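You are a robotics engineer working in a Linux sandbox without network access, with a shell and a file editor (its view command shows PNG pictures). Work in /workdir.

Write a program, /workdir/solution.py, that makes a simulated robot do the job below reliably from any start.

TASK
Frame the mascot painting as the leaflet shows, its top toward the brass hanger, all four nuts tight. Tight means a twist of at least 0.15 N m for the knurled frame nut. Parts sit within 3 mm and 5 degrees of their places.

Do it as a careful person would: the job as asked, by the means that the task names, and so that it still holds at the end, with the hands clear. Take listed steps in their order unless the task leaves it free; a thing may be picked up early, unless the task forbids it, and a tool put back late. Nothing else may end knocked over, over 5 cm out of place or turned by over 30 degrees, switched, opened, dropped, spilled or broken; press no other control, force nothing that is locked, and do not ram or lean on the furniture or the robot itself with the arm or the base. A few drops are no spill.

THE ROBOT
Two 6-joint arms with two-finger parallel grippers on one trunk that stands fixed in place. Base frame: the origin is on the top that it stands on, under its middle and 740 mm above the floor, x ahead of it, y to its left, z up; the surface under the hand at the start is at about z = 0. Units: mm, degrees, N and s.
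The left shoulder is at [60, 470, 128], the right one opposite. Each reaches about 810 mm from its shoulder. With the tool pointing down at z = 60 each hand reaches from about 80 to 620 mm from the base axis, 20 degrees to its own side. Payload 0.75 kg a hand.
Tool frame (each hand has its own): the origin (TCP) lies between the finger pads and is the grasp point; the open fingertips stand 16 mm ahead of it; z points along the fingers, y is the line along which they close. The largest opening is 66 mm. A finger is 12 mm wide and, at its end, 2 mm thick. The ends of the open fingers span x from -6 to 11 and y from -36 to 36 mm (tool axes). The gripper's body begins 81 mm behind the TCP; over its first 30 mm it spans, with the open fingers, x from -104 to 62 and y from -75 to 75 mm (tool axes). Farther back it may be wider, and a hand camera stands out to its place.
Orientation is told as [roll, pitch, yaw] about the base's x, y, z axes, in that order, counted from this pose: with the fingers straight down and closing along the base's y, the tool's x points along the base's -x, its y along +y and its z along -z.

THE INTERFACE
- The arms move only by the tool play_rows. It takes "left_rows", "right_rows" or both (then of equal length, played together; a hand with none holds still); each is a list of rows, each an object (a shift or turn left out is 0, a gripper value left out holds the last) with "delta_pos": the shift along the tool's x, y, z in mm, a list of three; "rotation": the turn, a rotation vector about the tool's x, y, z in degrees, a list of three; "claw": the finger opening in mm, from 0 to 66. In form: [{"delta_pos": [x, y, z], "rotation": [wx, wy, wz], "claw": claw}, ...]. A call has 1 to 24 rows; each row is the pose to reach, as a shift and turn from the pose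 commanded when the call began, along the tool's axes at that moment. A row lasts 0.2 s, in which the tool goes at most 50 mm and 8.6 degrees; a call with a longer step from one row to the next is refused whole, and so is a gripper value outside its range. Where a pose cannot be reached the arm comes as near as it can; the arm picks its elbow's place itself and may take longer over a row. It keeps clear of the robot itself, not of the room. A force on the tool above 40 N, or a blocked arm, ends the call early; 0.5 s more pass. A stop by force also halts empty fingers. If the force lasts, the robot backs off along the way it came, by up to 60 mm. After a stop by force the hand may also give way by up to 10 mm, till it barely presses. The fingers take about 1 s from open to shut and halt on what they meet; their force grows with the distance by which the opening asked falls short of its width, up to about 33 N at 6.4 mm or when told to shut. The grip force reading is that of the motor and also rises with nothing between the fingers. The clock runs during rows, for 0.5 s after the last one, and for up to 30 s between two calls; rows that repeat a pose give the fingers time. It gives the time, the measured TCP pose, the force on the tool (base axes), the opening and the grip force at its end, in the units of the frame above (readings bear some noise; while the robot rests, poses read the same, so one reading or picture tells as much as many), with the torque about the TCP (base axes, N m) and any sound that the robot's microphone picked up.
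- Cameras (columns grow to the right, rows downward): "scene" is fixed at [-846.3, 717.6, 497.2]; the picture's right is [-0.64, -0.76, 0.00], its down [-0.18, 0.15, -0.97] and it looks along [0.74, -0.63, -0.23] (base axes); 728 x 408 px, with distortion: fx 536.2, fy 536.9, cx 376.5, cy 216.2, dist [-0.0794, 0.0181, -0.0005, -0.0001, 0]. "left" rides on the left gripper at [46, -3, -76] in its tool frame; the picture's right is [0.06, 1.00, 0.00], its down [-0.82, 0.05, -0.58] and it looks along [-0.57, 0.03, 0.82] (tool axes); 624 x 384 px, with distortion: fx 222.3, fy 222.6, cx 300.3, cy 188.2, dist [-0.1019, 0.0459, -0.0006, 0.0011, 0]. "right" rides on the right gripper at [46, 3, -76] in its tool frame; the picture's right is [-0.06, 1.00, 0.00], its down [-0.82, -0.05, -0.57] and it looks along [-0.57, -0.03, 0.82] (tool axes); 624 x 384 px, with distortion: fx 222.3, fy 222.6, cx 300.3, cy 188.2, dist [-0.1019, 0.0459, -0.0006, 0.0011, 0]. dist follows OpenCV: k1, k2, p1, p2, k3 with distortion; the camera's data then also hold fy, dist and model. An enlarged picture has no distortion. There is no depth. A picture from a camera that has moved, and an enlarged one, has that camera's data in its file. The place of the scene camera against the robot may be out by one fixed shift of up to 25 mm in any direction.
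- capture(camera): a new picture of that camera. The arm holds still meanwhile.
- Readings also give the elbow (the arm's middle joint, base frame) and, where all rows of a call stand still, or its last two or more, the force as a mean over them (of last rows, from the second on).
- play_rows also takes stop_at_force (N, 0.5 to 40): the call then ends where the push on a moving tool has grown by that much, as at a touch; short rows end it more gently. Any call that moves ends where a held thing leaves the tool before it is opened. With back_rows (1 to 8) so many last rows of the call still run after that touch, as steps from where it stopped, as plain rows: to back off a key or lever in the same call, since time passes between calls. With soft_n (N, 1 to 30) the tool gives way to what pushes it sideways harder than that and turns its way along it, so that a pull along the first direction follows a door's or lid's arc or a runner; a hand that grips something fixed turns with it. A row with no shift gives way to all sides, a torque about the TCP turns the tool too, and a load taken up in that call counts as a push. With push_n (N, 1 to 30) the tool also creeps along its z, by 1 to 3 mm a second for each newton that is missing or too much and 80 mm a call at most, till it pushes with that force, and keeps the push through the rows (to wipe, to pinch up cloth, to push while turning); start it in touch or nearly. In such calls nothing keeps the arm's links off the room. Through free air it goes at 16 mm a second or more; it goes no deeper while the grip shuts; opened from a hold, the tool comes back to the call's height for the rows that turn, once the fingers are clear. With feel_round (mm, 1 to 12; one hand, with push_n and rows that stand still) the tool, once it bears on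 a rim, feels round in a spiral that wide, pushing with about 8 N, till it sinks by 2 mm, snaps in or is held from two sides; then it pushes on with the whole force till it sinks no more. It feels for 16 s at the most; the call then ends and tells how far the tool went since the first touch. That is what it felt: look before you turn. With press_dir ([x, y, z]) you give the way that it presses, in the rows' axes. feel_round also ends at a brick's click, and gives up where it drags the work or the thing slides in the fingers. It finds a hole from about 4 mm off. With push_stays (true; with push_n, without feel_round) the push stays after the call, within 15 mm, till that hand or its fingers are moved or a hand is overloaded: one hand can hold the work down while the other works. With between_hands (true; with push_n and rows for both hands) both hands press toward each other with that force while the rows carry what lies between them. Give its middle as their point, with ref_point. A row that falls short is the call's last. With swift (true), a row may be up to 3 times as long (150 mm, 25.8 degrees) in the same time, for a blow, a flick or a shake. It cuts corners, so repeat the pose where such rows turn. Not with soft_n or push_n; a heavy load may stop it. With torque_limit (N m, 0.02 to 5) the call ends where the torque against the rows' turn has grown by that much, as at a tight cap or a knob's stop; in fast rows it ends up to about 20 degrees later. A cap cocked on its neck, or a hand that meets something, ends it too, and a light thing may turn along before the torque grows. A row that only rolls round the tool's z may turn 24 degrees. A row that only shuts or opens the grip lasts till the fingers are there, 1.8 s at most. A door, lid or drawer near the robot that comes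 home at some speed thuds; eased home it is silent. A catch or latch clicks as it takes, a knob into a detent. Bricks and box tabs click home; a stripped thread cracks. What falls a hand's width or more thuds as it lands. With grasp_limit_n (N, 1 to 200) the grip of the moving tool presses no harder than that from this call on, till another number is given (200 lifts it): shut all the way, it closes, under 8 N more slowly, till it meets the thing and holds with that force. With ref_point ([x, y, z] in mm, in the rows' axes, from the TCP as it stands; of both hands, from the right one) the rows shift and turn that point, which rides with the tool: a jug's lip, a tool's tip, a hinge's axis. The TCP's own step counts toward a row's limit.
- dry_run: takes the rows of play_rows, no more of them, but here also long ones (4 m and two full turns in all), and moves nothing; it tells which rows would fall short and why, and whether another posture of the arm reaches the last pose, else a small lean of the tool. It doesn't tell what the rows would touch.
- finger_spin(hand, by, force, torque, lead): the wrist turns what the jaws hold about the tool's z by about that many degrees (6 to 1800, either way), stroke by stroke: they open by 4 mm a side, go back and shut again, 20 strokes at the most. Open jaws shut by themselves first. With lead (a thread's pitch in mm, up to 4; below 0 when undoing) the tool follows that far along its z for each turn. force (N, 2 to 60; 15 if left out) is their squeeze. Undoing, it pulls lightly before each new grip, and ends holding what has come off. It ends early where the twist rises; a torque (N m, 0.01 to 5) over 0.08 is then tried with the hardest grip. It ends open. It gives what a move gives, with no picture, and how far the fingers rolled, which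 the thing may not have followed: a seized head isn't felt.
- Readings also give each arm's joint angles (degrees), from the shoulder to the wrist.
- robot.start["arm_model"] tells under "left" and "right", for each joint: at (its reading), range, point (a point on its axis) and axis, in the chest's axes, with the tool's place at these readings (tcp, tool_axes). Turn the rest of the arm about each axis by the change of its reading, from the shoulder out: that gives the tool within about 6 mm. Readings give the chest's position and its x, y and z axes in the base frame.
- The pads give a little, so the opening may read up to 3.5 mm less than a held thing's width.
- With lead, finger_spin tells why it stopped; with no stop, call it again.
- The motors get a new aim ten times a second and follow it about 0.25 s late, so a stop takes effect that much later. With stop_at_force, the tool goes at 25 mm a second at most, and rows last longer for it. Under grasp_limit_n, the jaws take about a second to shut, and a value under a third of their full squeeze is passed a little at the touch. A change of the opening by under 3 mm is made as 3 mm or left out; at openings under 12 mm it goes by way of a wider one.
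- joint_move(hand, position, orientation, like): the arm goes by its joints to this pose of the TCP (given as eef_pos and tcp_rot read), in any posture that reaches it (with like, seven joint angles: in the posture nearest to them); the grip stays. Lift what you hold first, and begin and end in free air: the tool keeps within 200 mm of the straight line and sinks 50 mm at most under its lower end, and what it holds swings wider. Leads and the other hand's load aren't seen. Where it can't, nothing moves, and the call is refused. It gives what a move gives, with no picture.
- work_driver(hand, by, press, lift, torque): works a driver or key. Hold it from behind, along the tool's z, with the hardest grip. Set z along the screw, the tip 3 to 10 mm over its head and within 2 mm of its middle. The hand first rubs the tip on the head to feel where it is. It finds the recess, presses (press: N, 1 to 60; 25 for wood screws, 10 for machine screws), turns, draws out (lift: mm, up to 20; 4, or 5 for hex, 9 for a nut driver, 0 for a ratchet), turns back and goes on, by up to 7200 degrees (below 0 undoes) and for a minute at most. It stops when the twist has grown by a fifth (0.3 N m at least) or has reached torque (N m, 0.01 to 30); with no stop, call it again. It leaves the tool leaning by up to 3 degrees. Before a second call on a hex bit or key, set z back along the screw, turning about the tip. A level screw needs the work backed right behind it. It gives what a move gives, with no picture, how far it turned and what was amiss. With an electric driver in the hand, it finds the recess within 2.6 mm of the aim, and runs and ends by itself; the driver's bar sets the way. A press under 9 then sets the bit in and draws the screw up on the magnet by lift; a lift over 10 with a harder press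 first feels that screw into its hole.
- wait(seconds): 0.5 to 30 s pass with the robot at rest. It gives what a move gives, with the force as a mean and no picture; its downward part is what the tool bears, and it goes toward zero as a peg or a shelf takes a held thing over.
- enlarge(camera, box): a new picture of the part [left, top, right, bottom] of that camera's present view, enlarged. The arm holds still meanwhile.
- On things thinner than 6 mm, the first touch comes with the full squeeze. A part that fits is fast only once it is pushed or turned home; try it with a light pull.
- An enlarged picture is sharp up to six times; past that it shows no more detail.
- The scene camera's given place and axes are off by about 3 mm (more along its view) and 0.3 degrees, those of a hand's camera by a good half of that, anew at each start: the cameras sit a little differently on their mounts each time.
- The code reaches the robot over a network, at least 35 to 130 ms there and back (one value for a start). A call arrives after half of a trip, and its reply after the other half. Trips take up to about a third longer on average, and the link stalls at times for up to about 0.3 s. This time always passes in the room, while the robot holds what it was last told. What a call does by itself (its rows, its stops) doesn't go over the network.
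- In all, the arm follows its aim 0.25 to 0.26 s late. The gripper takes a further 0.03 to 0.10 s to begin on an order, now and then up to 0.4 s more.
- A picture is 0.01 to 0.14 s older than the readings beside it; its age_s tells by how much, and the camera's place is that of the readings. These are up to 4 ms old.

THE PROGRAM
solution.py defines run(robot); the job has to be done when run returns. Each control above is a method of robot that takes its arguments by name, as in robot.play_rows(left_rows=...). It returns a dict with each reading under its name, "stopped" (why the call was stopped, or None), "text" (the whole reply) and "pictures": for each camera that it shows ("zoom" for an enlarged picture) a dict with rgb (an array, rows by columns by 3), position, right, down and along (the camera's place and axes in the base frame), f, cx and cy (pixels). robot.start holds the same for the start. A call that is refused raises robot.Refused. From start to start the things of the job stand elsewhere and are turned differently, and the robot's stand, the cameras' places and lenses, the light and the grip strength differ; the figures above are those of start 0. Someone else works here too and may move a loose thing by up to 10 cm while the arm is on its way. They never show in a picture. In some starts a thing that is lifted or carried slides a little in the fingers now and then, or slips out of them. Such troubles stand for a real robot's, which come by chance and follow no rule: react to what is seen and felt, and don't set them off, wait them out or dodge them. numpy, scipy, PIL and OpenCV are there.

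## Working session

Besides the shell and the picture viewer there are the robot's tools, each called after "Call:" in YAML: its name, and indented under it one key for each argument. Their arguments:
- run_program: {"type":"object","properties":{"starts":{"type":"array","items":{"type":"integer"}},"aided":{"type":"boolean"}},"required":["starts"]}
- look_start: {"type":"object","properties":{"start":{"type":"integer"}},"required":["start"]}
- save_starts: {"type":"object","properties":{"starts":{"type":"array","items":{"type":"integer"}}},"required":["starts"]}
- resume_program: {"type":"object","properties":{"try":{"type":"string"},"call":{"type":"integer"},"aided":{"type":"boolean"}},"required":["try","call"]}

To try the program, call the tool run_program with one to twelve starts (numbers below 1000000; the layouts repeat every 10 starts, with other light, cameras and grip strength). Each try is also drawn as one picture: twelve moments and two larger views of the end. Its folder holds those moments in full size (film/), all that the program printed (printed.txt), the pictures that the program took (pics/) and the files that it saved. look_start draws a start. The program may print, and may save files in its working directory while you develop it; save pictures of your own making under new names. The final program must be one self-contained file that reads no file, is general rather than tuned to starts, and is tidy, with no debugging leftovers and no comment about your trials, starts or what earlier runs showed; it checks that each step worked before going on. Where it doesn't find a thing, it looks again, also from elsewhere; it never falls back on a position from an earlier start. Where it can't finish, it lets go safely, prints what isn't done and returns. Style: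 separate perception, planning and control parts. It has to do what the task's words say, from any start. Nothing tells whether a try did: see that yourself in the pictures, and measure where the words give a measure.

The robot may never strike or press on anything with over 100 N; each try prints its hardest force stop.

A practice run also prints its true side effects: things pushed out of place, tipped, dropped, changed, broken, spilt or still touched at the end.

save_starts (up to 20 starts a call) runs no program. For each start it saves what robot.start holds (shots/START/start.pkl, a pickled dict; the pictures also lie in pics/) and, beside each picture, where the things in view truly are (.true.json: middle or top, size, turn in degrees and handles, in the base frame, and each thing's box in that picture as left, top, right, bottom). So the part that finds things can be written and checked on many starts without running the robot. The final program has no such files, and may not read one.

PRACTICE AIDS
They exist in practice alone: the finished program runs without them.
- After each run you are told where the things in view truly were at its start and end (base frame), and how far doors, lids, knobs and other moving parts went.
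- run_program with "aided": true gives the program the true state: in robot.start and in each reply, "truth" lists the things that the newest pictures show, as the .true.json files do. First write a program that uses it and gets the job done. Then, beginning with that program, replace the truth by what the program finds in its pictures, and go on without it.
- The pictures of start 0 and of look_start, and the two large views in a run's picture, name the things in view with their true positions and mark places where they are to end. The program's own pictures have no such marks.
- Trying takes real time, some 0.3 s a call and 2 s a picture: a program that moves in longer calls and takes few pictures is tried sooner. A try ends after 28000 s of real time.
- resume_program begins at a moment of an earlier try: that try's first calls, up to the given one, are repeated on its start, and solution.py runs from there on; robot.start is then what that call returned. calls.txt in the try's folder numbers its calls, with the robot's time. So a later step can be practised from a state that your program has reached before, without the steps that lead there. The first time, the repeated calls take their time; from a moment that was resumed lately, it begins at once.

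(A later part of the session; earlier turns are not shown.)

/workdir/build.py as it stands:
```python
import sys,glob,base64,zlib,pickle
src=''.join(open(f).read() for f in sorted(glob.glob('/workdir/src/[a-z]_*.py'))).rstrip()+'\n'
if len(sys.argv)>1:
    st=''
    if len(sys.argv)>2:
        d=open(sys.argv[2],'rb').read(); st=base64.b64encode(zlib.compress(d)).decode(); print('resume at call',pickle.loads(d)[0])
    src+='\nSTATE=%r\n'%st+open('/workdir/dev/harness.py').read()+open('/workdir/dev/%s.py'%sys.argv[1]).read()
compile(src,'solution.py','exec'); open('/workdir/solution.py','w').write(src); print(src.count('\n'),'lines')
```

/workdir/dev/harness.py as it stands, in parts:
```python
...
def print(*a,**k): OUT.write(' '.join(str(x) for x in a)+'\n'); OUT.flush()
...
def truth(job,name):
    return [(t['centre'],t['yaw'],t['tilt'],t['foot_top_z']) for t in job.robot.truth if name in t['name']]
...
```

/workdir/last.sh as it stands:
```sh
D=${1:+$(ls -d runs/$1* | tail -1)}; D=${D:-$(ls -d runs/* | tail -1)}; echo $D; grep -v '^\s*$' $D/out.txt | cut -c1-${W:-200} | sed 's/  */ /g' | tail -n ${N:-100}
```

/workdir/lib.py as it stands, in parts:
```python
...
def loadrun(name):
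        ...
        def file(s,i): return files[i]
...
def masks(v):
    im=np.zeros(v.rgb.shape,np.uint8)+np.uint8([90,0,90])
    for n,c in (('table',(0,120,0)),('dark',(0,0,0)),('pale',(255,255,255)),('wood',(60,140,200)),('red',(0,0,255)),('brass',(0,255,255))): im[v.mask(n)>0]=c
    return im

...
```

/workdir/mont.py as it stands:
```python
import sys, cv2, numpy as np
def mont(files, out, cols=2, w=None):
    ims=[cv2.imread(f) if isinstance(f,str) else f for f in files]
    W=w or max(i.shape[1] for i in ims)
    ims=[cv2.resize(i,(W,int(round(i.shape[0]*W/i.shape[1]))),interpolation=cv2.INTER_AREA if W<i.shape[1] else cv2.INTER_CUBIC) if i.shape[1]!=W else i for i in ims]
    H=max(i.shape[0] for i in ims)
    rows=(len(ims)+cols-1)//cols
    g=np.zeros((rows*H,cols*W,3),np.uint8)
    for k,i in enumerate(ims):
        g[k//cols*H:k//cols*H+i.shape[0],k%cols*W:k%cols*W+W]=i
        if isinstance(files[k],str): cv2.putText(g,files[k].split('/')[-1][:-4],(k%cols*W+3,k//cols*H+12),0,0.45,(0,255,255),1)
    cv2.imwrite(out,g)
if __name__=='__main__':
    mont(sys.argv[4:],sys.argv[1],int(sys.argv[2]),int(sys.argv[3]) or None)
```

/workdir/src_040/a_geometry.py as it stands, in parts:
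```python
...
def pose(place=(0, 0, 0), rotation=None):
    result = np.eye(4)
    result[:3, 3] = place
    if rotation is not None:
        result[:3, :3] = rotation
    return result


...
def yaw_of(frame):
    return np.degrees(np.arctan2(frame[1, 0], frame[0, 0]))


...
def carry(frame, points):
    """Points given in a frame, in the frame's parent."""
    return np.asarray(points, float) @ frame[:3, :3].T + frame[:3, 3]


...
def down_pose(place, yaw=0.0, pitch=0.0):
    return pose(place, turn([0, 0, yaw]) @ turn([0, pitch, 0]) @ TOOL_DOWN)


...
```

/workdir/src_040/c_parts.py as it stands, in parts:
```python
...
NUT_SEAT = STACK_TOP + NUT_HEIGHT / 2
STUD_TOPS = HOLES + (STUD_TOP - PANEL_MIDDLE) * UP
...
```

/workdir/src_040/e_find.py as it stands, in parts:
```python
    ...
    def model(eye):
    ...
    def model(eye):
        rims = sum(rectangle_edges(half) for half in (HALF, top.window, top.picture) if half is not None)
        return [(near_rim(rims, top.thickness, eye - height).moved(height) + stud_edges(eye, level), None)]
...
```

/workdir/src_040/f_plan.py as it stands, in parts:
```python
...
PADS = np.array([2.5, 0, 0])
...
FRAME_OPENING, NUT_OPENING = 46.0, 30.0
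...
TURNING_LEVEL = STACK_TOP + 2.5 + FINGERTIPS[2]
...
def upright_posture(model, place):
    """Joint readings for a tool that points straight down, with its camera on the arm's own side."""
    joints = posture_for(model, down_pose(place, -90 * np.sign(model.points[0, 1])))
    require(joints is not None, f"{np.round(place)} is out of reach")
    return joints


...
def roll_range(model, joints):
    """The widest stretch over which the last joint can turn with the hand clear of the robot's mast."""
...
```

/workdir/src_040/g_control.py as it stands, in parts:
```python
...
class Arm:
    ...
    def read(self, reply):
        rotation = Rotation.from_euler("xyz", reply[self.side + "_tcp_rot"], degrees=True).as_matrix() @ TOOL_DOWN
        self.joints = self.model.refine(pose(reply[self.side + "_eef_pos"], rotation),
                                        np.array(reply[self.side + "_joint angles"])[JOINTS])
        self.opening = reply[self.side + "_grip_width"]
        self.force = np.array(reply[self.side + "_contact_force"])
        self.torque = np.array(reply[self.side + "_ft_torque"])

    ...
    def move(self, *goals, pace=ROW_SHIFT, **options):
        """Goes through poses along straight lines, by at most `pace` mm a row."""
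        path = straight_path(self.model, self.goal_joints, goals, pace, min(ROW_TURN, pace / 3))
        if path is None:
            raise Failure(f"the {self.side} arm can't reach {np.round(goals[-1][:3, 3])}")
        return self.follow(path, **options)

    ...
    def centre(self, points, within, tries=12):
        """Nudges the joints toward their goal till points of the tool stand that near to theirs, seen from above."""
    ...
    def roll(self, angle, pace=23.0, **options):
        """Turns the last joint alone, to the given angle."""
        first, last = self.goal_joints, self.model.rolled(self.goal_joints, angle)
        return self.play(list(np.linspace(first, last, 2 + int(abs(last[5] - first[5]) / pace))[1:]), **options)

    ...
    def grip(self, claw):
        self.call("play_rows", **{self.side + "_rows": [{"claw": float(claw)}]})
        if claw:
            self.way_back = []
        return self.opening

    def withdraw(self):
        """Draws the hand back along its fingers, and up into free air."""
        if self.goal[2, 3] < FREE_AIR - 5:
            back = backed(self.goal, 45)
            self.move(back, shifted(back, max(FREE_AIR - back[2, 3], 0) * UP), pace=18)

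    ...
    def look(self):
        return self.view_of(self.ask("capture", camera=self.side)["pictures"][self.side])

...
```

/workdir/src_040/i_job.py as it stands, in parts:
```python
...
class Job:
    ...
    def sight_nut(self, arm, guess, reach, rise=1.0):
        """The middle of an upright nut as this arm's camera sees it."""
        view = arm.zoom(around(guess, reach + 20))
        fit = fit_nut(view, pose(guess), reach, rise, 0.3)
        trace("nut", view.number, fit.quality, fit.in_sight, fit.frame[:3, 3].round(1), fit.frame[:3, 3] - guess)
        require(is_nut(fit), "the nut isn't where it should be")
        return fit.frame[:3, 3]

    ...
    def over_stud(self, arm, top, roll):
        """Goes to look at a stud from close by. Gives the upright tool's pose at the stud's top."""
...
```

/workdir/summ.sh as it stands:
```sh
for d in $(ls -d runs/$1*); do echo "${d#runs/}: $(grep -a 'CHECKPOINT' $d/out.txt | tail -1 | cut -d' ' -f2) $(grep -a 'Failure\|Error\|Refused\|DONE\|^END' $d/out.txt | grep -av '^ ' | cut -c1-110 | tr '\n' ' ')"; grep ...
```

```bash
cd /workdir && cat > dev/x10.py <<'E'
def experiment(job):
    arm=job.right; top=STUD_TOPS[job.tight[0]]
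    stud=carry(job.panel,top)
    first,last=roll_range(arm.model, upright_posture(arm.model, np.r_[stud[:2], TURNING_LEVEL]))
    stud=job.over_stud(arm,top,first+30)[:3,3]
    arm.grip(NUT_OPENING)
    nut=job.sight_nut(arm,np.r_[stud[:2],NUT_SEAT],5,2)
    arm.move(down_pose(np.r_[nut[:2], TURNING_LEVEL], yaw_of(arm.goal) + 180) @ pose(-PADS), pace=4)
    nut=job.sight_nut(arm,np.r_[stud[:2],NUT_SEAT],5,2)
    arm.move(down_pose(np.r_[nut[:2], TURNING_LEVEL], yaw_of(arm.goal) + 180) @ pose(-PADS), pace=4)
    arm.centre(np.zeros(3),1.2,4)
    arm.grip(0)
    a=0
    for d in [0]+[3]*16+[-3]*18+[3]*18:
        a+=d
        arm.roll(arm.model.clockwise*arm.goal_joints[5]+d)
        arm.look()
        print(a,'roll %.1f'%arm.roll_angle,'M',arm.torque[2],'w',arm.opening,'nut',[t[1] for t in truth(job,'nut') if t[0][2]>70],'panel',[(t[0][:2],t[1]) for t in truth(job,'back')])
    arm.grip(NUT_OPENING); arm.withdraw()
E
python3 build.py x10 runs/040_start4/ck_tight1.pkl
```

```text
resume at call 399
2138 lines
```

Call:
resume_program:
  try: "040_start4"
  call: 399
  aided: true

```text
start 4: the program ran to its end; ended at 712 s after 120 calls; force stops 0; side effects: none; picture: runs/041_start4/film.png
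truly, at the start (base frame, mm): mascot painting middle [177.0, 211.0, 86.0], turned -9.0 degrees; cream window mount middle [193.0, 306.0, 86.0], turned -9.0 degrees; clear acrylic pane middle [185.0, 258.0, 86.0], turned -9.0 degrees; red picture frame middle [215.0, -186.0, 6.0], turned -70.0 degrees; knurled frame nut middle [56.0, -112.0, 7.0], turned -102.0 degrees; knurled frame nut middle [76.0, -179.0, 7.0], turned -96.0 degrees; knurled frame nut middle [-2.0, -222.0, 7.0], turned -123.0 degrees; knurled frame nut middle [133.0, -340.0, 7.0], turned -87.0 degrees; leaflet middle [452.0, 186.0, 133.0], turned -76.0 degrees; frame back panel middle [174.0, 50.0, 61.0], turned -90.0 degrees; slotted sheet stand middle [185.0, 257.0, 13.0], turned -99.0 degrees
truly, at the end (base frame, mm): mascot painting middle [173.0, 31.0, 54.0], turned -104.0 degrees; cream window mount middle [173.0, 31.0, 56.0], turned -104.0 degrees; clear acrylic pane middle [173.0, 31.0, 59.0], turned -104.0 degrees; red picture frame middle [174.0, 31.0, 66.0], turned -104.0 degrees; knurled frame nut middle [88.0, -37.0, 79.0], turned -26.0 degrees; knurled frame nut middle [76.0, -179.0, 7.0], turned -96.0 degrees; knurled frame nut middle [-2.0, -222.0, 7.0], turned -123.0 degrees; knurled frame nut middle [133.0, -340.0, 7.0], turned -87.0 degrees; frame back panel middle [186.0, 27.0, 61.0], turned -104.0 degrees; slotted sheet stand middle [186.0, 263.0, 13.0], turned -99.0 degrees; leaflet middle [452.0, 186.0, 133.0], turned -76.0 degrees
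```

```bash
cd /workdir && N=60 W=100 sh last.sh
```

```text
runs/041_start4
locate 1 0.8 0.84 [ 0.63 0.91 -0.32] [-0.04 -0.83 0.76 -0.1 -0.15 0.58] [172.02 48.94] [([174.0
nut 2 0.78 60 [ 89.4 -36.6 80.5] [-2.17 -0.36 1.45]
nut 3 0.89 54 [ 89.3 -36.8 79.8] [-2.3 -0.52 0.81]
0 roll 0.4 M 0.03 w 20.7 nut [-11.0] panel [([174.0, 48.0], -90.0)]
3 roll 2.3 M 0.3 w 20.7 nut [-11.0] panel [([174.0, 48.0], -90.0)]
6 roll 5.4 M 0.29 w 20.7 nut [-11.0] panel [([173.0, 47.0], -90.0)]
9 roll 8.2 M 0.24 w 20.7 nut [-11.0] panel [([173.0, 48.0], -90.0)]
12 roll 11.6 M 0.16 w 20.7 nut [-11.0] panel [([173.0, 48.0], -90.0)]
15 roll 14.6 M 0.15 w 20.7 nut [-11.0] panel [([173.0, 48.0], -90.0)]
18 roll 17.9 M 0.12 w 20.4 nut [-11.0] panel [([173.0, 48.0], -90.0)]
21 roll 20.8 M 0.06 w 20.4 nut [-11.0] panel [([173.0, 47.0], -90.0)]
24 roll 23.6 M 0.08 w 20.0 nut [-11.0] panel [([173.0, 47.0], -90.0)]
27 roll 26.8 M 0.13 w 19.6 nut [-11.0] panel [([173.0, 47.0], -90.0)]
30 roll 29.3 M 0.25 w 19.6 nut [-11.0] panel [([173.0, 47.0], -90.0)]
33 roll 32.1 M 0.39 w 19.6 nut [-12.0] panel [([173.0, 47.0], -90.0)]
36 roll 35.1 M 0.38 w 19.6 nut [-14.0] panel [([172.0, 45.0], -92.0)]
39 roll 38.3 M 0.39 w 19.6 nut [-17.0] panel [([176.0, 41.0], -95.0)]
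42 roll 41.2 M 0.41 w 19.6 nut [-19.0] panel [([177.0, 39.0], -96.0)]
45 roll 44.4 M 0.39 w 19.6 nut [-22.0] panel [([180.0, 36.0], -98.0)]
48 roll 47.1 M 0.42 w 19.6 nut [-25.0] panel [([182.0, 32.0], -100.0)]
45 roll 45.7 M -0.1 w 19.6 nut [-25.0] panel [([182.0, 32.0], -100.0)]
42 roll 43.1 M -0.23 w 19.6 nut [-24.0] panel [([182.0, 32.0], -100.0)]
39 roll 39.9 M -0.42 w 19.6 nut [-23.0] panel [([183.0, 33.0], -99.0)]
36 roll 37.1 M -0.43 w 19.6 nut [-21.0] panel [([184.0, 33.0], -98.0)]
33 roll 34.0 M -0.35 w 19.6 nut [-18.0] panel [([184.0, 34.0], -98.0)]
30 roll 31.1 M -0.3 w 19.6 nut [-16.0] panel [([184.0, 34.0], -98.0)]
27 roll 28.0 M -0.28 w 19.6 nut [-13.0] panel [([184.0, 34.0], -98.0)]
24 roll 25.0 M -0.28 w 19.6 nut [-10.0] panel [([184.0, 34.0], -98.0)]
21 roll 21.8 M -0.23 w 19.6 nut [-6.0] panel [([184.0, 34.0], -98.0)]
18 roll 18.7 M -0.23 w 19.6 nut [-3.0] panel [([184.0, 34.0], -98.0)]
15 roll 15.6 M -0.17 w 19.6 nut [0.0] panel [([184.0, 34.0], -98.0)]
12 roll 12.8 M -0.19 w 19.6 nut [3.0] panel [([184.0, 34.0], -98.0)]
9 roll 9.7 M -0.2 w 19.6 nut [6.0] panel [([184.0, 34.0], -98.0)]
6 roll 6.5 M -0.16 w 19.6 nut [9.0] panel [([184.0, 34.0], -98.0)]
3 roll 3.6 M -0.14 w 19.6 nut [12.0] panel [([184.0, 34.0], -98.0)]
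0 roll 0.6 M -0.13 w 19.6 nut [15.0] panel [([184.0, 34.0], -98.0)]
-3 roll -2.4 M -0.13 w 19.6 nut [18.0] panel [([184.0, 34.0], -98.0)]
-6 roll -5.6 M -0.15 w 19.6 nut [21.0] panel [([184.0, 34.0], -98.0)]
-3 roll -3.5 M 0.14 w 19.6 nut [20.0] panel [([184.0, 34.0], -98.0)]
0 roll -0.4 M 0.17 w 19.6 nut [17.0] panel [([184.0, 34.0], -98.0)]
3 roll 2.7 M 0.11 w 19.6 nut [14.0] panel [([184.0, 34.0], -98.0)]
6 roll 5.6 M 0.16 w 19.6 nut [11.0] panel [([184.0, 34.0], -98.0)]
9 roll 8.7 M 0.14 w 19.6 nut [8.0] panel [([184.0, 34.0], -98.0)]
12 roll 11.6 M 0.2 w 19.6 nut [5.0] panel [([184.0, 34.0], -98.0)]
15 roll 14.7 M 0.17 w 19.6 nut [3.0] panel [([184.0, 34.0], -98.0)]
18 roll 17.5 M 0.2 w 19.6 nut [0.0] panel [([184.0, 34.0], -98.0)]
21 roll 20.2 M 0.24 w 19.6 nut [-3.0] panel [([184.0, 34.0], -98.0)]
24 roll 23.5 M 0.2 w 19.6 nut [-5.0] panel [([184.0, 34.0], -98.0)]
27 roll 26.6 M 0.29 w 19.6 nut [-8.0] panel [([184.0, 34.0], -98.0)]
30 roll 29.5 M 0.29 w 19.6 nut [-11.0] panel [([183.0, 34.0], -99.0)]
33 roll 32.2 M 0.34 w 19.6 nut [-13.0] panel [([183.0, 34.0], -99.0)]
36 roll 35.5 M 0.35 w 19.6 nut [-15.0] panel [([183.0, 34.0], -99.0)]
39 roll 38.2 M 0.36 w 19.6 nut [-18.0] panel [([183.0, 33.0], -100.0)]
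42 roll 41.5 M 0.4 w 19.6 nut [-21.0] panel [([183.0, 33.0], -100.0)]
45 roll 44.3 M 0.36 w 19.6 nut [-23.0] panel [([185.0, 30.0], -102.0)]
48 roll 47.1 M 0.48 w 19.6 nut [-26.0] panel [([186.0, 27.0], -104.0)]
END t 712.0 calls 519 views 57 cpu 3
```

```bash
cd /workdir && python3 -c "
import cv2
im=cv2.imread('runs/041_start4/film.png'); print(im.shape); h=im.shape[0]
cv2.imwrite('t.png',im[int(h*0.56):])"
```

```text
(1000, 1280, 3)
```

View /workdir/t.png

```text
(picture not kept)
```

```bash
cd /workdir && sed -n 80,150p src/e_find.py; echo ......; sed -n 225,344p src/e_find.py; grep -n "^def \|^class " src/a_geometry.py | cut -d: -f2- | tr '\n' ' '; cat ed.py
```

```text
        sizes = np.linalg.norm(disagreements(values), axis=1)
        trust = 1 / np.sqrt(1 + (sizes[:, None] / 5) ** 4)
    for index, model in enumerate(models):
        model.errors = values[3 + index * count:3 + (index + 1) * count]
    return panel_at(values), sizes


def hide_panel(view, panel, top=PANEL_TOP):
    """Leaves the panel, with its hanger and what is on it, out of a view."""
    view.hide(carry(panel, np.vstack([box(HALF + 2, -6, top - PANEL_MIDDLE + 1), rectangle(RISER_HALF, -PANEL_MIDDLE)])))
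    view.hide(carry(panel, box((20, 20), -4, 4) + (HALF[0] + 14) * X_AXIS))
    for hole in HOLES:
        view.hide(carry(panel, hole + box((6, 6), 0, STUD_TOP - PANEL_MIDDLE + 2)))


def without_layer(view, layer, margin=25):
    """The view with a layer that is held in front of the camera, if there is one, left out."""
    if layer is not None:
        view.hide(carry(layer, box(HALF + margin, -6, 6)))
    return view


def search_stand(views, opaque, centre, reach, yaws):
    """Rough pose of the stand, with pale sheets in the given slots."""
    samples = [(lattice(np.linspace(-62, 62, 5), np.linspace(-62, 62, 7), 14), {"wood": 1, "table": -1}),
               (rectangle_edges((84, 84), 24).middle + 14 * UP, {"wood": -1, "table": 0.5, "pale": 0.5})]
    border = rectangle_edges(HALF - 6, 24).middle
    for slot in opaque:
        samples.append((carry(in_slot(slot), border[border[:, 0] > -40]), {"pale": 1, "table": -1}))
    return search_standing(views, samples, centre, reach, yaws)


def standing_sheet(part, eye):
    """The top edge and the upper part of both ends of a sheet, in its own frame."""
    rim = rectangle_edges(HALF, 10)
    top, ends = rim.only(rim.out[:, 0] > 0.5), rim.only((np.abs(rim.out[:, 1]) > 0.5) & (rim.middle[:, 0] > -50))
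    edges = top.moved(part.thickness / 2 * UP) + top.moved(-part.thickness / 2 * UP)
    for sign in (-1, 1):
        corner = np.array([HALF[0], sign * HALF[1], 0])
        edges += line_edges(corner - 0.8 * UP, corner + 0.8 * UP, sign * Y_AXIS, 0.8)
    return edges + outline(ends, part.thickness, eye) if abs(eye[2]) > 15 else edges


def fit_stand(view, guess, sheets):
    """Fits the stand's rails and the pale sheets in it; `sheets` tells the slot of each sheet."""
    opaque = {part: slot for part, slot in sheets.items() if part.colour}
    rail = rectangle_edges((STAND_HALF, (RAIL_TO - RAIL_FROM) / 2), 12)
    rails = sum(rail.moved([0, slot + side * (RAIL_FROM + RAIL_TO) / 2, STAND_TOP]) for slot in SLOTS for side in (-1, 1))
    base = rectangle_edges((STAND_HALF, STAND_HALF), 7)
    base = base.only(np.abs(base.middle[:, 1:2] - SLOTS).min(1) > RAIL_TO + 4)

    def unhidden(edges, eye):
        for slot in opaque.values():
            level = edges.middle + (eye - edges.middle) * (STAND_FLOOR + 2 * HALF[0] - STAND_TOP) / (eye[2] - STAND_TOP)
            edges = edges.only((level[:, 1] - slot) * np.sign(edges.middle[:, 1] - slot) > 5)
        return edges

    def sheet_edges(eye):
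        return [(standing_sheet(part, carry(inverse(in_slot(slot)), eye)).carried(in_slot(slot + 2)), None)
                for part, slot in opaque.items()]

    def rough(eye):
        ends = rails.only(np.abs(rails.out[:, 0]) > 0.5)
        return [(unhidden(ends + outline(base, STAND_FLOOR, eye).moved(STAND_FLOOR / 2 * UP), eye), None)] + sheet_edges(eye)

    def fine(eye):
        return rough(eye) + [(unhidden(rails.only(np.abs(rails.out[:, 1]) > 0.5), eye), None)]

    spread = [20, 20, 0.5, 0.1, 0.1, 8]
    begin = fit_edges([view], rough, guess, spread, (12, 8, 5, 4)).frame
    return fit_edges([view], fine, guess, spread, (3, 2.5, 2), begin)
......

def is_bare(view, stud):
    """Whether a fitted stud is in plain sight, with no brass of a nut round it."""
    return stud.quality > 0.65 and view.share("brass", carry(stud.frame, circle(8, 16) + (STACK_TOP - STUD_TOP) * UP)) < 0.3


def fit_layer(view, part, guess, reach, swing):
    """Fits a layer that is seen from its face, and is off its guessed pose mostly within its own plane."""
    face = pose(part.thickness / 2 * UP)
    halves = [half for half in (HALF, part.window, part.picture) if half is not None]
    begin = search_rectangles(view, guess @ face, halves, reach, swing)[1] @ inverse(face)
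    spread, faint = [2, 2, 2, 1.5, 1, 1], 2.5 if part.colour else 0.8
    rough = fit_edges([view], plate_model(part, holes=False), begin, spread, (3, 2, 1.5), faint=faint)
    return fit_edges([view], plate_model(part), begin, spread, (1.2, 0.8), rough.frame, faint)


def fit_drooping_layer(view, part, guess, reach, swing):
    """The same for a layer that is held on its right and may hang or be propped up on its left."""
    fits = [fit_layer(view, part, guess, reach, swing)]
    if fits[0].quality < (0.7 if part is FRAME else 0.55):
        hinge = carry(guess, [0, HOLES[0, 1], 0])
        fits += [fit_layer(view, part, swung(guess, hinge, tilt * guess[:3, 0]), reach, swing) for tilt in (-8, -4, 4)]
    return max(fits, key=lambda fit: fit.matched)


def frame_outline(eye):
    return [(outline(rectangle_edges(HALF) + rectangle_edges(FRAME.window).flipped(), FRAME.thickness, eye), "red")]


def fit_frame(views, guess):
    return fit_edges(views, frame_outline, guess, [10, 10, 1.5, 0.3, 0.3, 5], (10, 6, 4, 3))


def find_frame(views):
    """The red frame where it lies on the table, or None."""
    score, guess = search_flat(views, "red", FRAME.thickness / 2, HALF, FRAME.window)
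    return levelled(fit_frame(views, guess).frame, guess[2, 3]) if score > 0.4 else None


class FreeTable:
    """The table on the right as far as the leaflet and the table's edge, beyond which all is pale."""
    LOW, HIGH, CELL = np.array([-200, -700]), np.array([640, 60]), 4.0

    def __init__(self, views):
        pale = (top_map(views, "pale", 0, self.LOW, self.HIGH, self.CELL) > 0).astype(np.uint8)
        _, blobs, stats, _ = cv2.connectedComponentsWithStats(cv2.morphologyEx(pale, cv2.MORPH_OPEN, np.ones((2, 2), np.uint8)))
        pale = cv2.morphologyEx(((blobs > 0) & (stats[blobs, cv2.CC_STAT_AREA] > 300)).astype(np.uint8),
                                cv2.MORPH_CLOSE, np.ones((17, 17), np.uint8))
        self.distance = self.CELL * (cv2.distanceTransform(1 - pale, cv2.DIST_L2, 3) - cv2.distanceTransform(pale, cv2.DIST_L2, 3))

    def gaps(self, points):
        """How far points are from its border, which is taken to lean back like the leaflet."""
        cells = np.clip((points[..., :2] - self.LOW) // self.CELL, 0, np.subtract(self.distance.shape, 1)).astype(int)
        flat = self.distance[cells[..., 0], cells[..., 1]] - 5
        return np.maximum(flat, 0.8 * flat + 0.6 * points[..., 2])


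def find_nuts(views, height=0.0, low=(-140, -560), high=(480, 60)):
    """Places of nuts that stand on a level, the likeliest first."""
    cell, radius = 2.0, 12
    brass, glare, pale, table = (np.maximum(top_map(views, name, height + 9, low, high, cell), 0)
                                 for name in ("brass", "glare", "pale", "table"))
    distance = cell * np.hypot(*np.mgrid[-radius:radius + 1, -radius:radius + 1])

    def mean(image, where):
        return cv2.filter2D(image, -1, (where / where.sum()).astype(np.float32))

    disc, ring = distance < 11, (distance > 17) & (distance < 24)
    shiny = np.maximum(brass, glare)
    score = (mean(shiny, disc) - mean(np.maximum(shiny, pale), ring)) * np.minimum(mean(table, ring) / 0.3, 1)
    found = []
    while score.max() > 0.25:
        row, column = np.unravel_index(score.argmax(), score.shape)
        found.append(np.array([low[0] + row * cell, low[1] + column * cell, height + NUT_HEIGHT / 2]))
        cv2.circle(score, (int(column), int(row)), 10, -1, -1)
    return found


def nut_model(eye):
    knurl, top = outline(circle_edges(np.zeros(3), NUT_RADIUS, 24), 8.8, eye).moved(1.1 * UP), NUT_HEIGHT / 2 * UP
    return [(knurl + circle_edges(top, NUT_FACE, 24) + circle_edges(top, NUT_BORE, 12), None)]


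def fit_nut(view, guess, reach, rise, lean):
    """Fits a nut that is up to `reach` beside its guessed pose, and about `rise` above or below it."""
    rough = fit_nearby(view, nut_model, guess, [4, 4, rise / 4, 0.05, 0.05, 0.01], reach, 5, (4, 3, 2, 1))
    return fit_edges([view], nut_model, rough.frame, [2, 2, rise, lean, lean, 0.01], (0.8, 0.5, 0.4))


def is_nut(fit):
    return fit.quality > 0.55 and fit.in_sight > 30


def nuts_on_stack(view, panel):
    """The corners whose studs carry a nut, and the places of nuts that lie loose on the pane or the frame."""
    def seen(place, reach):
        fit = fit_nut(view, pose(place), reach, 0.1, 0.1)
        face = carry(fit.frame, circle(7, 16) + NUT_HEIGHT / 2 * UP)
        return fit.frame[:3, 3] if is_nut(fit) and view.share("red", face) < 0.3 else None

    studs = carry(levelled(panel, NUT_SEAT), HOLES)
    mounted = [corner for corner, stud in enumerate(studs) if any(seen(stud + gap * UP, 0) is not None for gap in (0, 4, 8))]
    for corner in mounted:
        view.hide(studs[corner] + box((13, 13), -7, 15))
    loose = []
    for level in (STACK_TOP, seat_height(FRAME)):
        places = carry(levelled(panel, level + NUT_HEIGHT), lattice(np.arange(-78, 79, 3), np.arange(-99, 100, 3), 0))
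        inside = (np.abs(carry(inverse(panel), places))[:, :2] < np.subtract(FRAME.window, 6)).all(1)
        places = places[inside == (level < STACK_TOP)]
        shiny = np.maximum(view.mask("brass"), view.mask("glare")) * view.clear
        inner, outer = (read_pixels(shiny, view.project(places[:, None] + circle(radius, 16))).mean(1) for radius in (7, 17))
        score = np.where(inner > 0.7, 2 * inner - outer, 0)
        for _ in range(12):
            if score.max() > 0:
                place = places[score.argmax()]
                score[np.linalg.norm(places - place, axis=1) < 12] = 0
                loose.append(seen(place - NUT_HEIGHT / 2 * UP, 5))
    return mounted, [place for place in loose if place is not None]


class Failure(Exception): def require(condition, complaint): def unit(v): def turn(vector): def turn_of(matrix): def pose(place=(0, 0, 0), rotation=None): def flat_pose(place, yaw): def yaw_of(frame): def levelled(frame, height): def angle_between(a, b): def inverse(frame): def carry(frame, points): def shifted(frame, shift): def swung(frame, point, vector): def step(six): def step_between(first, second): def tool_pose(place, pointing, side): def down_pose(place, yaw=0.0, pitch=0.0): def rectangle(half, z=0.0): def box(half, low, high): def lattice(xs, ys, zs): def around(point, radius): def sub(f,a,b,n=1):
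    f='/workdir/src/'+f+'.py' if '.' not in f else f
    s=open(f).read(); assert s.count(a)>=1,('missing',f,a[:60]); assert n==0 or s.count(a)==n,('many',f,a[:60],s.count(a)); open(f,'w').write(s.replace(a,b))
def between(f,a,b,new):
    f='/workdir/src/'+f+'.py' if '.' not in f else f
    s=open(f).read(); i=s.index(a); j=len(s) if b is None else s.index(b,i); open(f,'w').write(s[:i]+new+s[j:])
def add(f,new):
    f='/workdir/src/'+f+'.py'; s=open(f).read().rstrip('\n')+'\n'; open(f,'w').write(s+new.rstrip('\n')+'\n\n\n')
```

```bash
cd /workdir && for s in 6 4 7; do echo == $s; grep -a -B3 "^RETRY" runs/040_start$s/out.txt | sed 's/  */ /g' | cut -c1-230 | grep -v "^STOP.*left the tool" | head -14; done; echo == 8; grep -a -B4 "^RETRY fetch" runs/040_start8/out.txt | sed 's/  */ /g'| cut -c1-150; sed -n 200,224p src/e_find.py;  grep -n "def find_stack" -A22 src/e_find.py
```

```text
== 6
LOST 0.21
locate 25 0.34 0.44 [ 0.07 -1.56 0.01] [-1.85 3.13 -0.63 -0.47 -0.36 -1.21] [176.9 -50.85] [([174.0, -50.0, 61.0], -90.0)]
locate 27 0.3 0.45 [-1.14 -1.52 0.01] [-1.74 4. -0.08 0.15 -0.43 -1.1 ] [175.81 -49.91] [([174.0, -50.0, 61.0], -90.0)]
RETRY thread_sheet the back panel is out of sight
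--
nut 90 0.72 60 [ 173.7 -162.4 6.5] [-0.33 -0.39 0.01]
pick right [ 173.67 -162.39 6.5 ] -90.0 -46.0
nut 91 0.55 60 [ 172.5 -161.5 6.3] [-1.19 0.89 -0.16]
RETRY fasten the nut isn't where it should be
== 4
nut 130 0.84 56 [220.5 141.1 78.9] [-1.62 2.35 -1.33]
stroke 0 -0.07 158 [-1.14 0.88 11.24] [[223.0, 142.0, 79.0]]
RETRY fasten the left arm was stopped: stopped in row 24 (left hand): the held thing left the tool; the commanded pose is now the measured one
--
on stack [2] [] [[64.0, -11.0, 79.0], [204.0, 154.0, 79.0]]
locate 134 0.84 0.76 [-1.96 -0.74 -0.49] [-0.69 2.77 2.32 0.72 0.07 0.86] [144.31 74.76] [([148.0, 71.0, 61.0], -93.0)]
nut 135 0.35 60 [203.6 152.5 83.3] [ 1.92 -2.66 -0.66]
RETRY fasten the nut isn't where it should be
== 7
nut 150 0.97 60 [ -5.3 -345.6 9.2] [-2.05 0.42 2.68]
nut 151 0.97 60 [ -5.8 -345.4 8.5] [-0.45 0.23 1.99]
STOP [ -6.08 -343.94 43.7 ] None ["right hand out of reach, approached as far as the arm can: row 2 (row 2: the arm would meet the robot's body; short by 5.0 mm and 0.0 degrees)"]
RETRY fasten the right arm was stopped: out of reach
== 8
stand fit 44 0.42 [-2.24 0.48 0.1 ]
sheet fit 0.55 [-0.08 1.04 0. -0.04 -0. -0. ]
stand fit 45 0.82 [-0.04 -5.79 -0.03]
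sheet fit 0.56 [ 0.04 -1.66 0.03 -0.03 -0. 0. ]
RETRY fetch_sheet the stand has been moved

    return score, levelled(fit_edges([view], model, guess, [5, 5, 0.01, 0.01, 0.01, 3], (8, 5, 3)).frame, PANEL_MIDDLE)


def fit_studs(views, guess, level):
    """Fits the panel by its studs alone, since the layers have a millimetre of play on them."""
    return fit_edges(views, lambda eye: [(stud_edges(eye, level), None)], guess, [0.7, 0.7, 0.1, 0.02, 0.02, 0.3], (1.8, 1.2, 0.8))


def fit_corner(view, guess, top):
    """Fits the corner of the frame around a stud. Poses are those of the stud's top."""
    hole = top * [1, 1, 0]
    rims = (rectangle_edges(HALF, 3) + rectangle_edges(FRAME.window, 3)).moved(-hole)
    edges = rims.only(np.linalg.norm(rims.middle, axis=1) < 50) + circle_edges(np.zeros(3), HOLE_RADIUS, 16)
    edges = edges.moved((STACK_TOP - STUD_TOP) * UP)
    return fit_nearby(view, lambda eye: [(edges, None)], guess, [2, 2, 1, 0.2, 0.2, 0.7], 4, 2, (1.6, 1.2, 0.8, 0.5, 0.4))


def fit_stud(view, corner, top):
    """Fits the top of a stud within the frame's hole, in which it has a millimetre of play."""
    def stud(eye):
        return [(stud_edges(eye + top, STACK_TOP).moved(-top) + circle_edges(np.zeros(3), STUD_RADIUS - 1, 10), None)]

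    return fit_nearby(view, stud, corner, [0.7, 0.7, 0.02, 0.02, 0.02, 0.02], 1, 1, (1, 0.6, 0.4))

192:def find_stack(view, near, top):
193-    """Rough pose of the panel, by the colour of what lies uppermost on it, with a score up to 1."""
194-    middle = face_height(top) - top.thickness / 2
195-    score, guess = search_flat([view], top.colour, middle, HALF, top.window or top.picture,
196-                               near[:2, 3] - 280, near[:2, 3] + 280, yaw_of(near) + np.arange(-40, 41, 4))
197-
198-    def model(eye):
199-        return [(outline(rectangle_edges(HALF), top.thickness, eye), top.colour)]
200-
201-    return score, levelled(fit_edges([view], model, guess, [5, 5, 0.01, 0.01, 0.01, 3], (8, 5, 3)).frame, PANEL_MIDDLE)
202-
203-
204-def fit_studs(views, guess, level):
205-    """Fits the panel by its studs alone, since the layers have a millimetre of play on them."""
206-    return fit_edges(views, lambda eye: [(stud_edges(eye, level), None)], guess, [0.7, 0.7, 0.1, 0.02, 0.02, 0.3], (1.8, 1.2, 0.8))
207-
208-
209-def fit_corner(view, guess, top):
210-    """Fits the corner of the frame around a stud. Poses are those of the stud's top."""
211-    hole = top * [1, 1, 0]
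212-    rims = (rectangle_edges(HALF, 3) + rectangle_edges(FRAME.window, 3)).moved(-hole)
213-    edges = rims.only(np.linalg.norm(rims.middle, axis=1) < 50) + circle_edges(np.zeros(3), HOLE_RADIUS, 16)
214-    edges = edges.moved((STACK_TOP - STUD_TOP) * UP)
```

```bash
cd /workdir && cat > t1.py <<'E'
exec(open('lib.py').read())
st,log,V=loadrun('040_start6'); st4,l4,V4=loadrun('040_start4')
mont([V.file(24),masks(V[24]) if masks(V[24]) is not None else V.file(23),V.file(25),V.file(91),V4.file(135),V4.file(134)],'t.png',3,440)
E
tail -2 lib.py; python3 t1.py; grep -a -h "^locate\|LOST" runs/040_start*/out.txt | awk '{ if ($1=="LOST" || $3<0.5 || $4<0.6) print $1,$2,$3,$4}' | tr '\n' ';'
```

```text
        for k in range(-(hy//g)*g,hy,g): cv2.line(im,(int(hx*s)-4,int((k+hy)*s)),(int(hx*s)+4+6*(k%50==0),int((k+hy)*s)),(255,0,0))
    return im
LOST 0.23  ;locate 30 0.37 0.62;LOST 0.23  ;locate 46 0.33 0.66;LOST 0.23  ;locate 62 0.32 0.89;LOST 0.21  ;locate 30 0.36 0.73;LOST 0.22  ;locate 47 0.33 0.7;LOST 0.21  ;locate 63 0.32 0.83;LOST 0.21  ;locate 30 0.34 0.43;locate 32 0.31 0.61;LOST 0.23  ;locate 49 0.32 0.63;LOST 0.23  ;locate 65 0.33 0.86;LOST 0.21  ;locate 30 0.37 0.56;LOST 0.23  ;locate 46 0.35 0.59;LOST 0.24  ;locate 62 0.36 0.79;LOST 0.23  ;locate 30 0.37 0.74;LOST 0.23  ;locate 46 0.34 0.61;LOST 0.22  ;locate 62 0.34 0.87;LOST 0.22  ;locate 30 0.36 0.62;LOST 0.21  ;locate 48 0.34 0.65;LOST 0.22  ;locate 64 0.32 0.71;LOST 0.21  ;locate 25 0.34 0.44;locate 27 0.3 0.45;locate 29 0.36 0.52;LOST 0.21  ;locate 46 0.32 0.59;LOST 0.21  ;locate 62 0.33 0.76;LOST 0.22  ;locate 30 0.35 0.72;LOST 0.24  ;locate 46 0.34 0.61;LOST 0.23  ;locate 62 0.34 0.74;LOST 0.22  ;locate 30 0.37 0.5;locate 32 0.33 0.61;LOST 0.23  ;locate 51 0.36 0.68;LOST 0.24  ;locate 67 0.36 0.58;LOST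 0.22  ;locate 25 0.37 0.49;locate 27 0.32 0.68;LOST 0.24  ;locate 48 0.35 0.69;LOST 0.23  ;locate 64 0.34 0.61;
```

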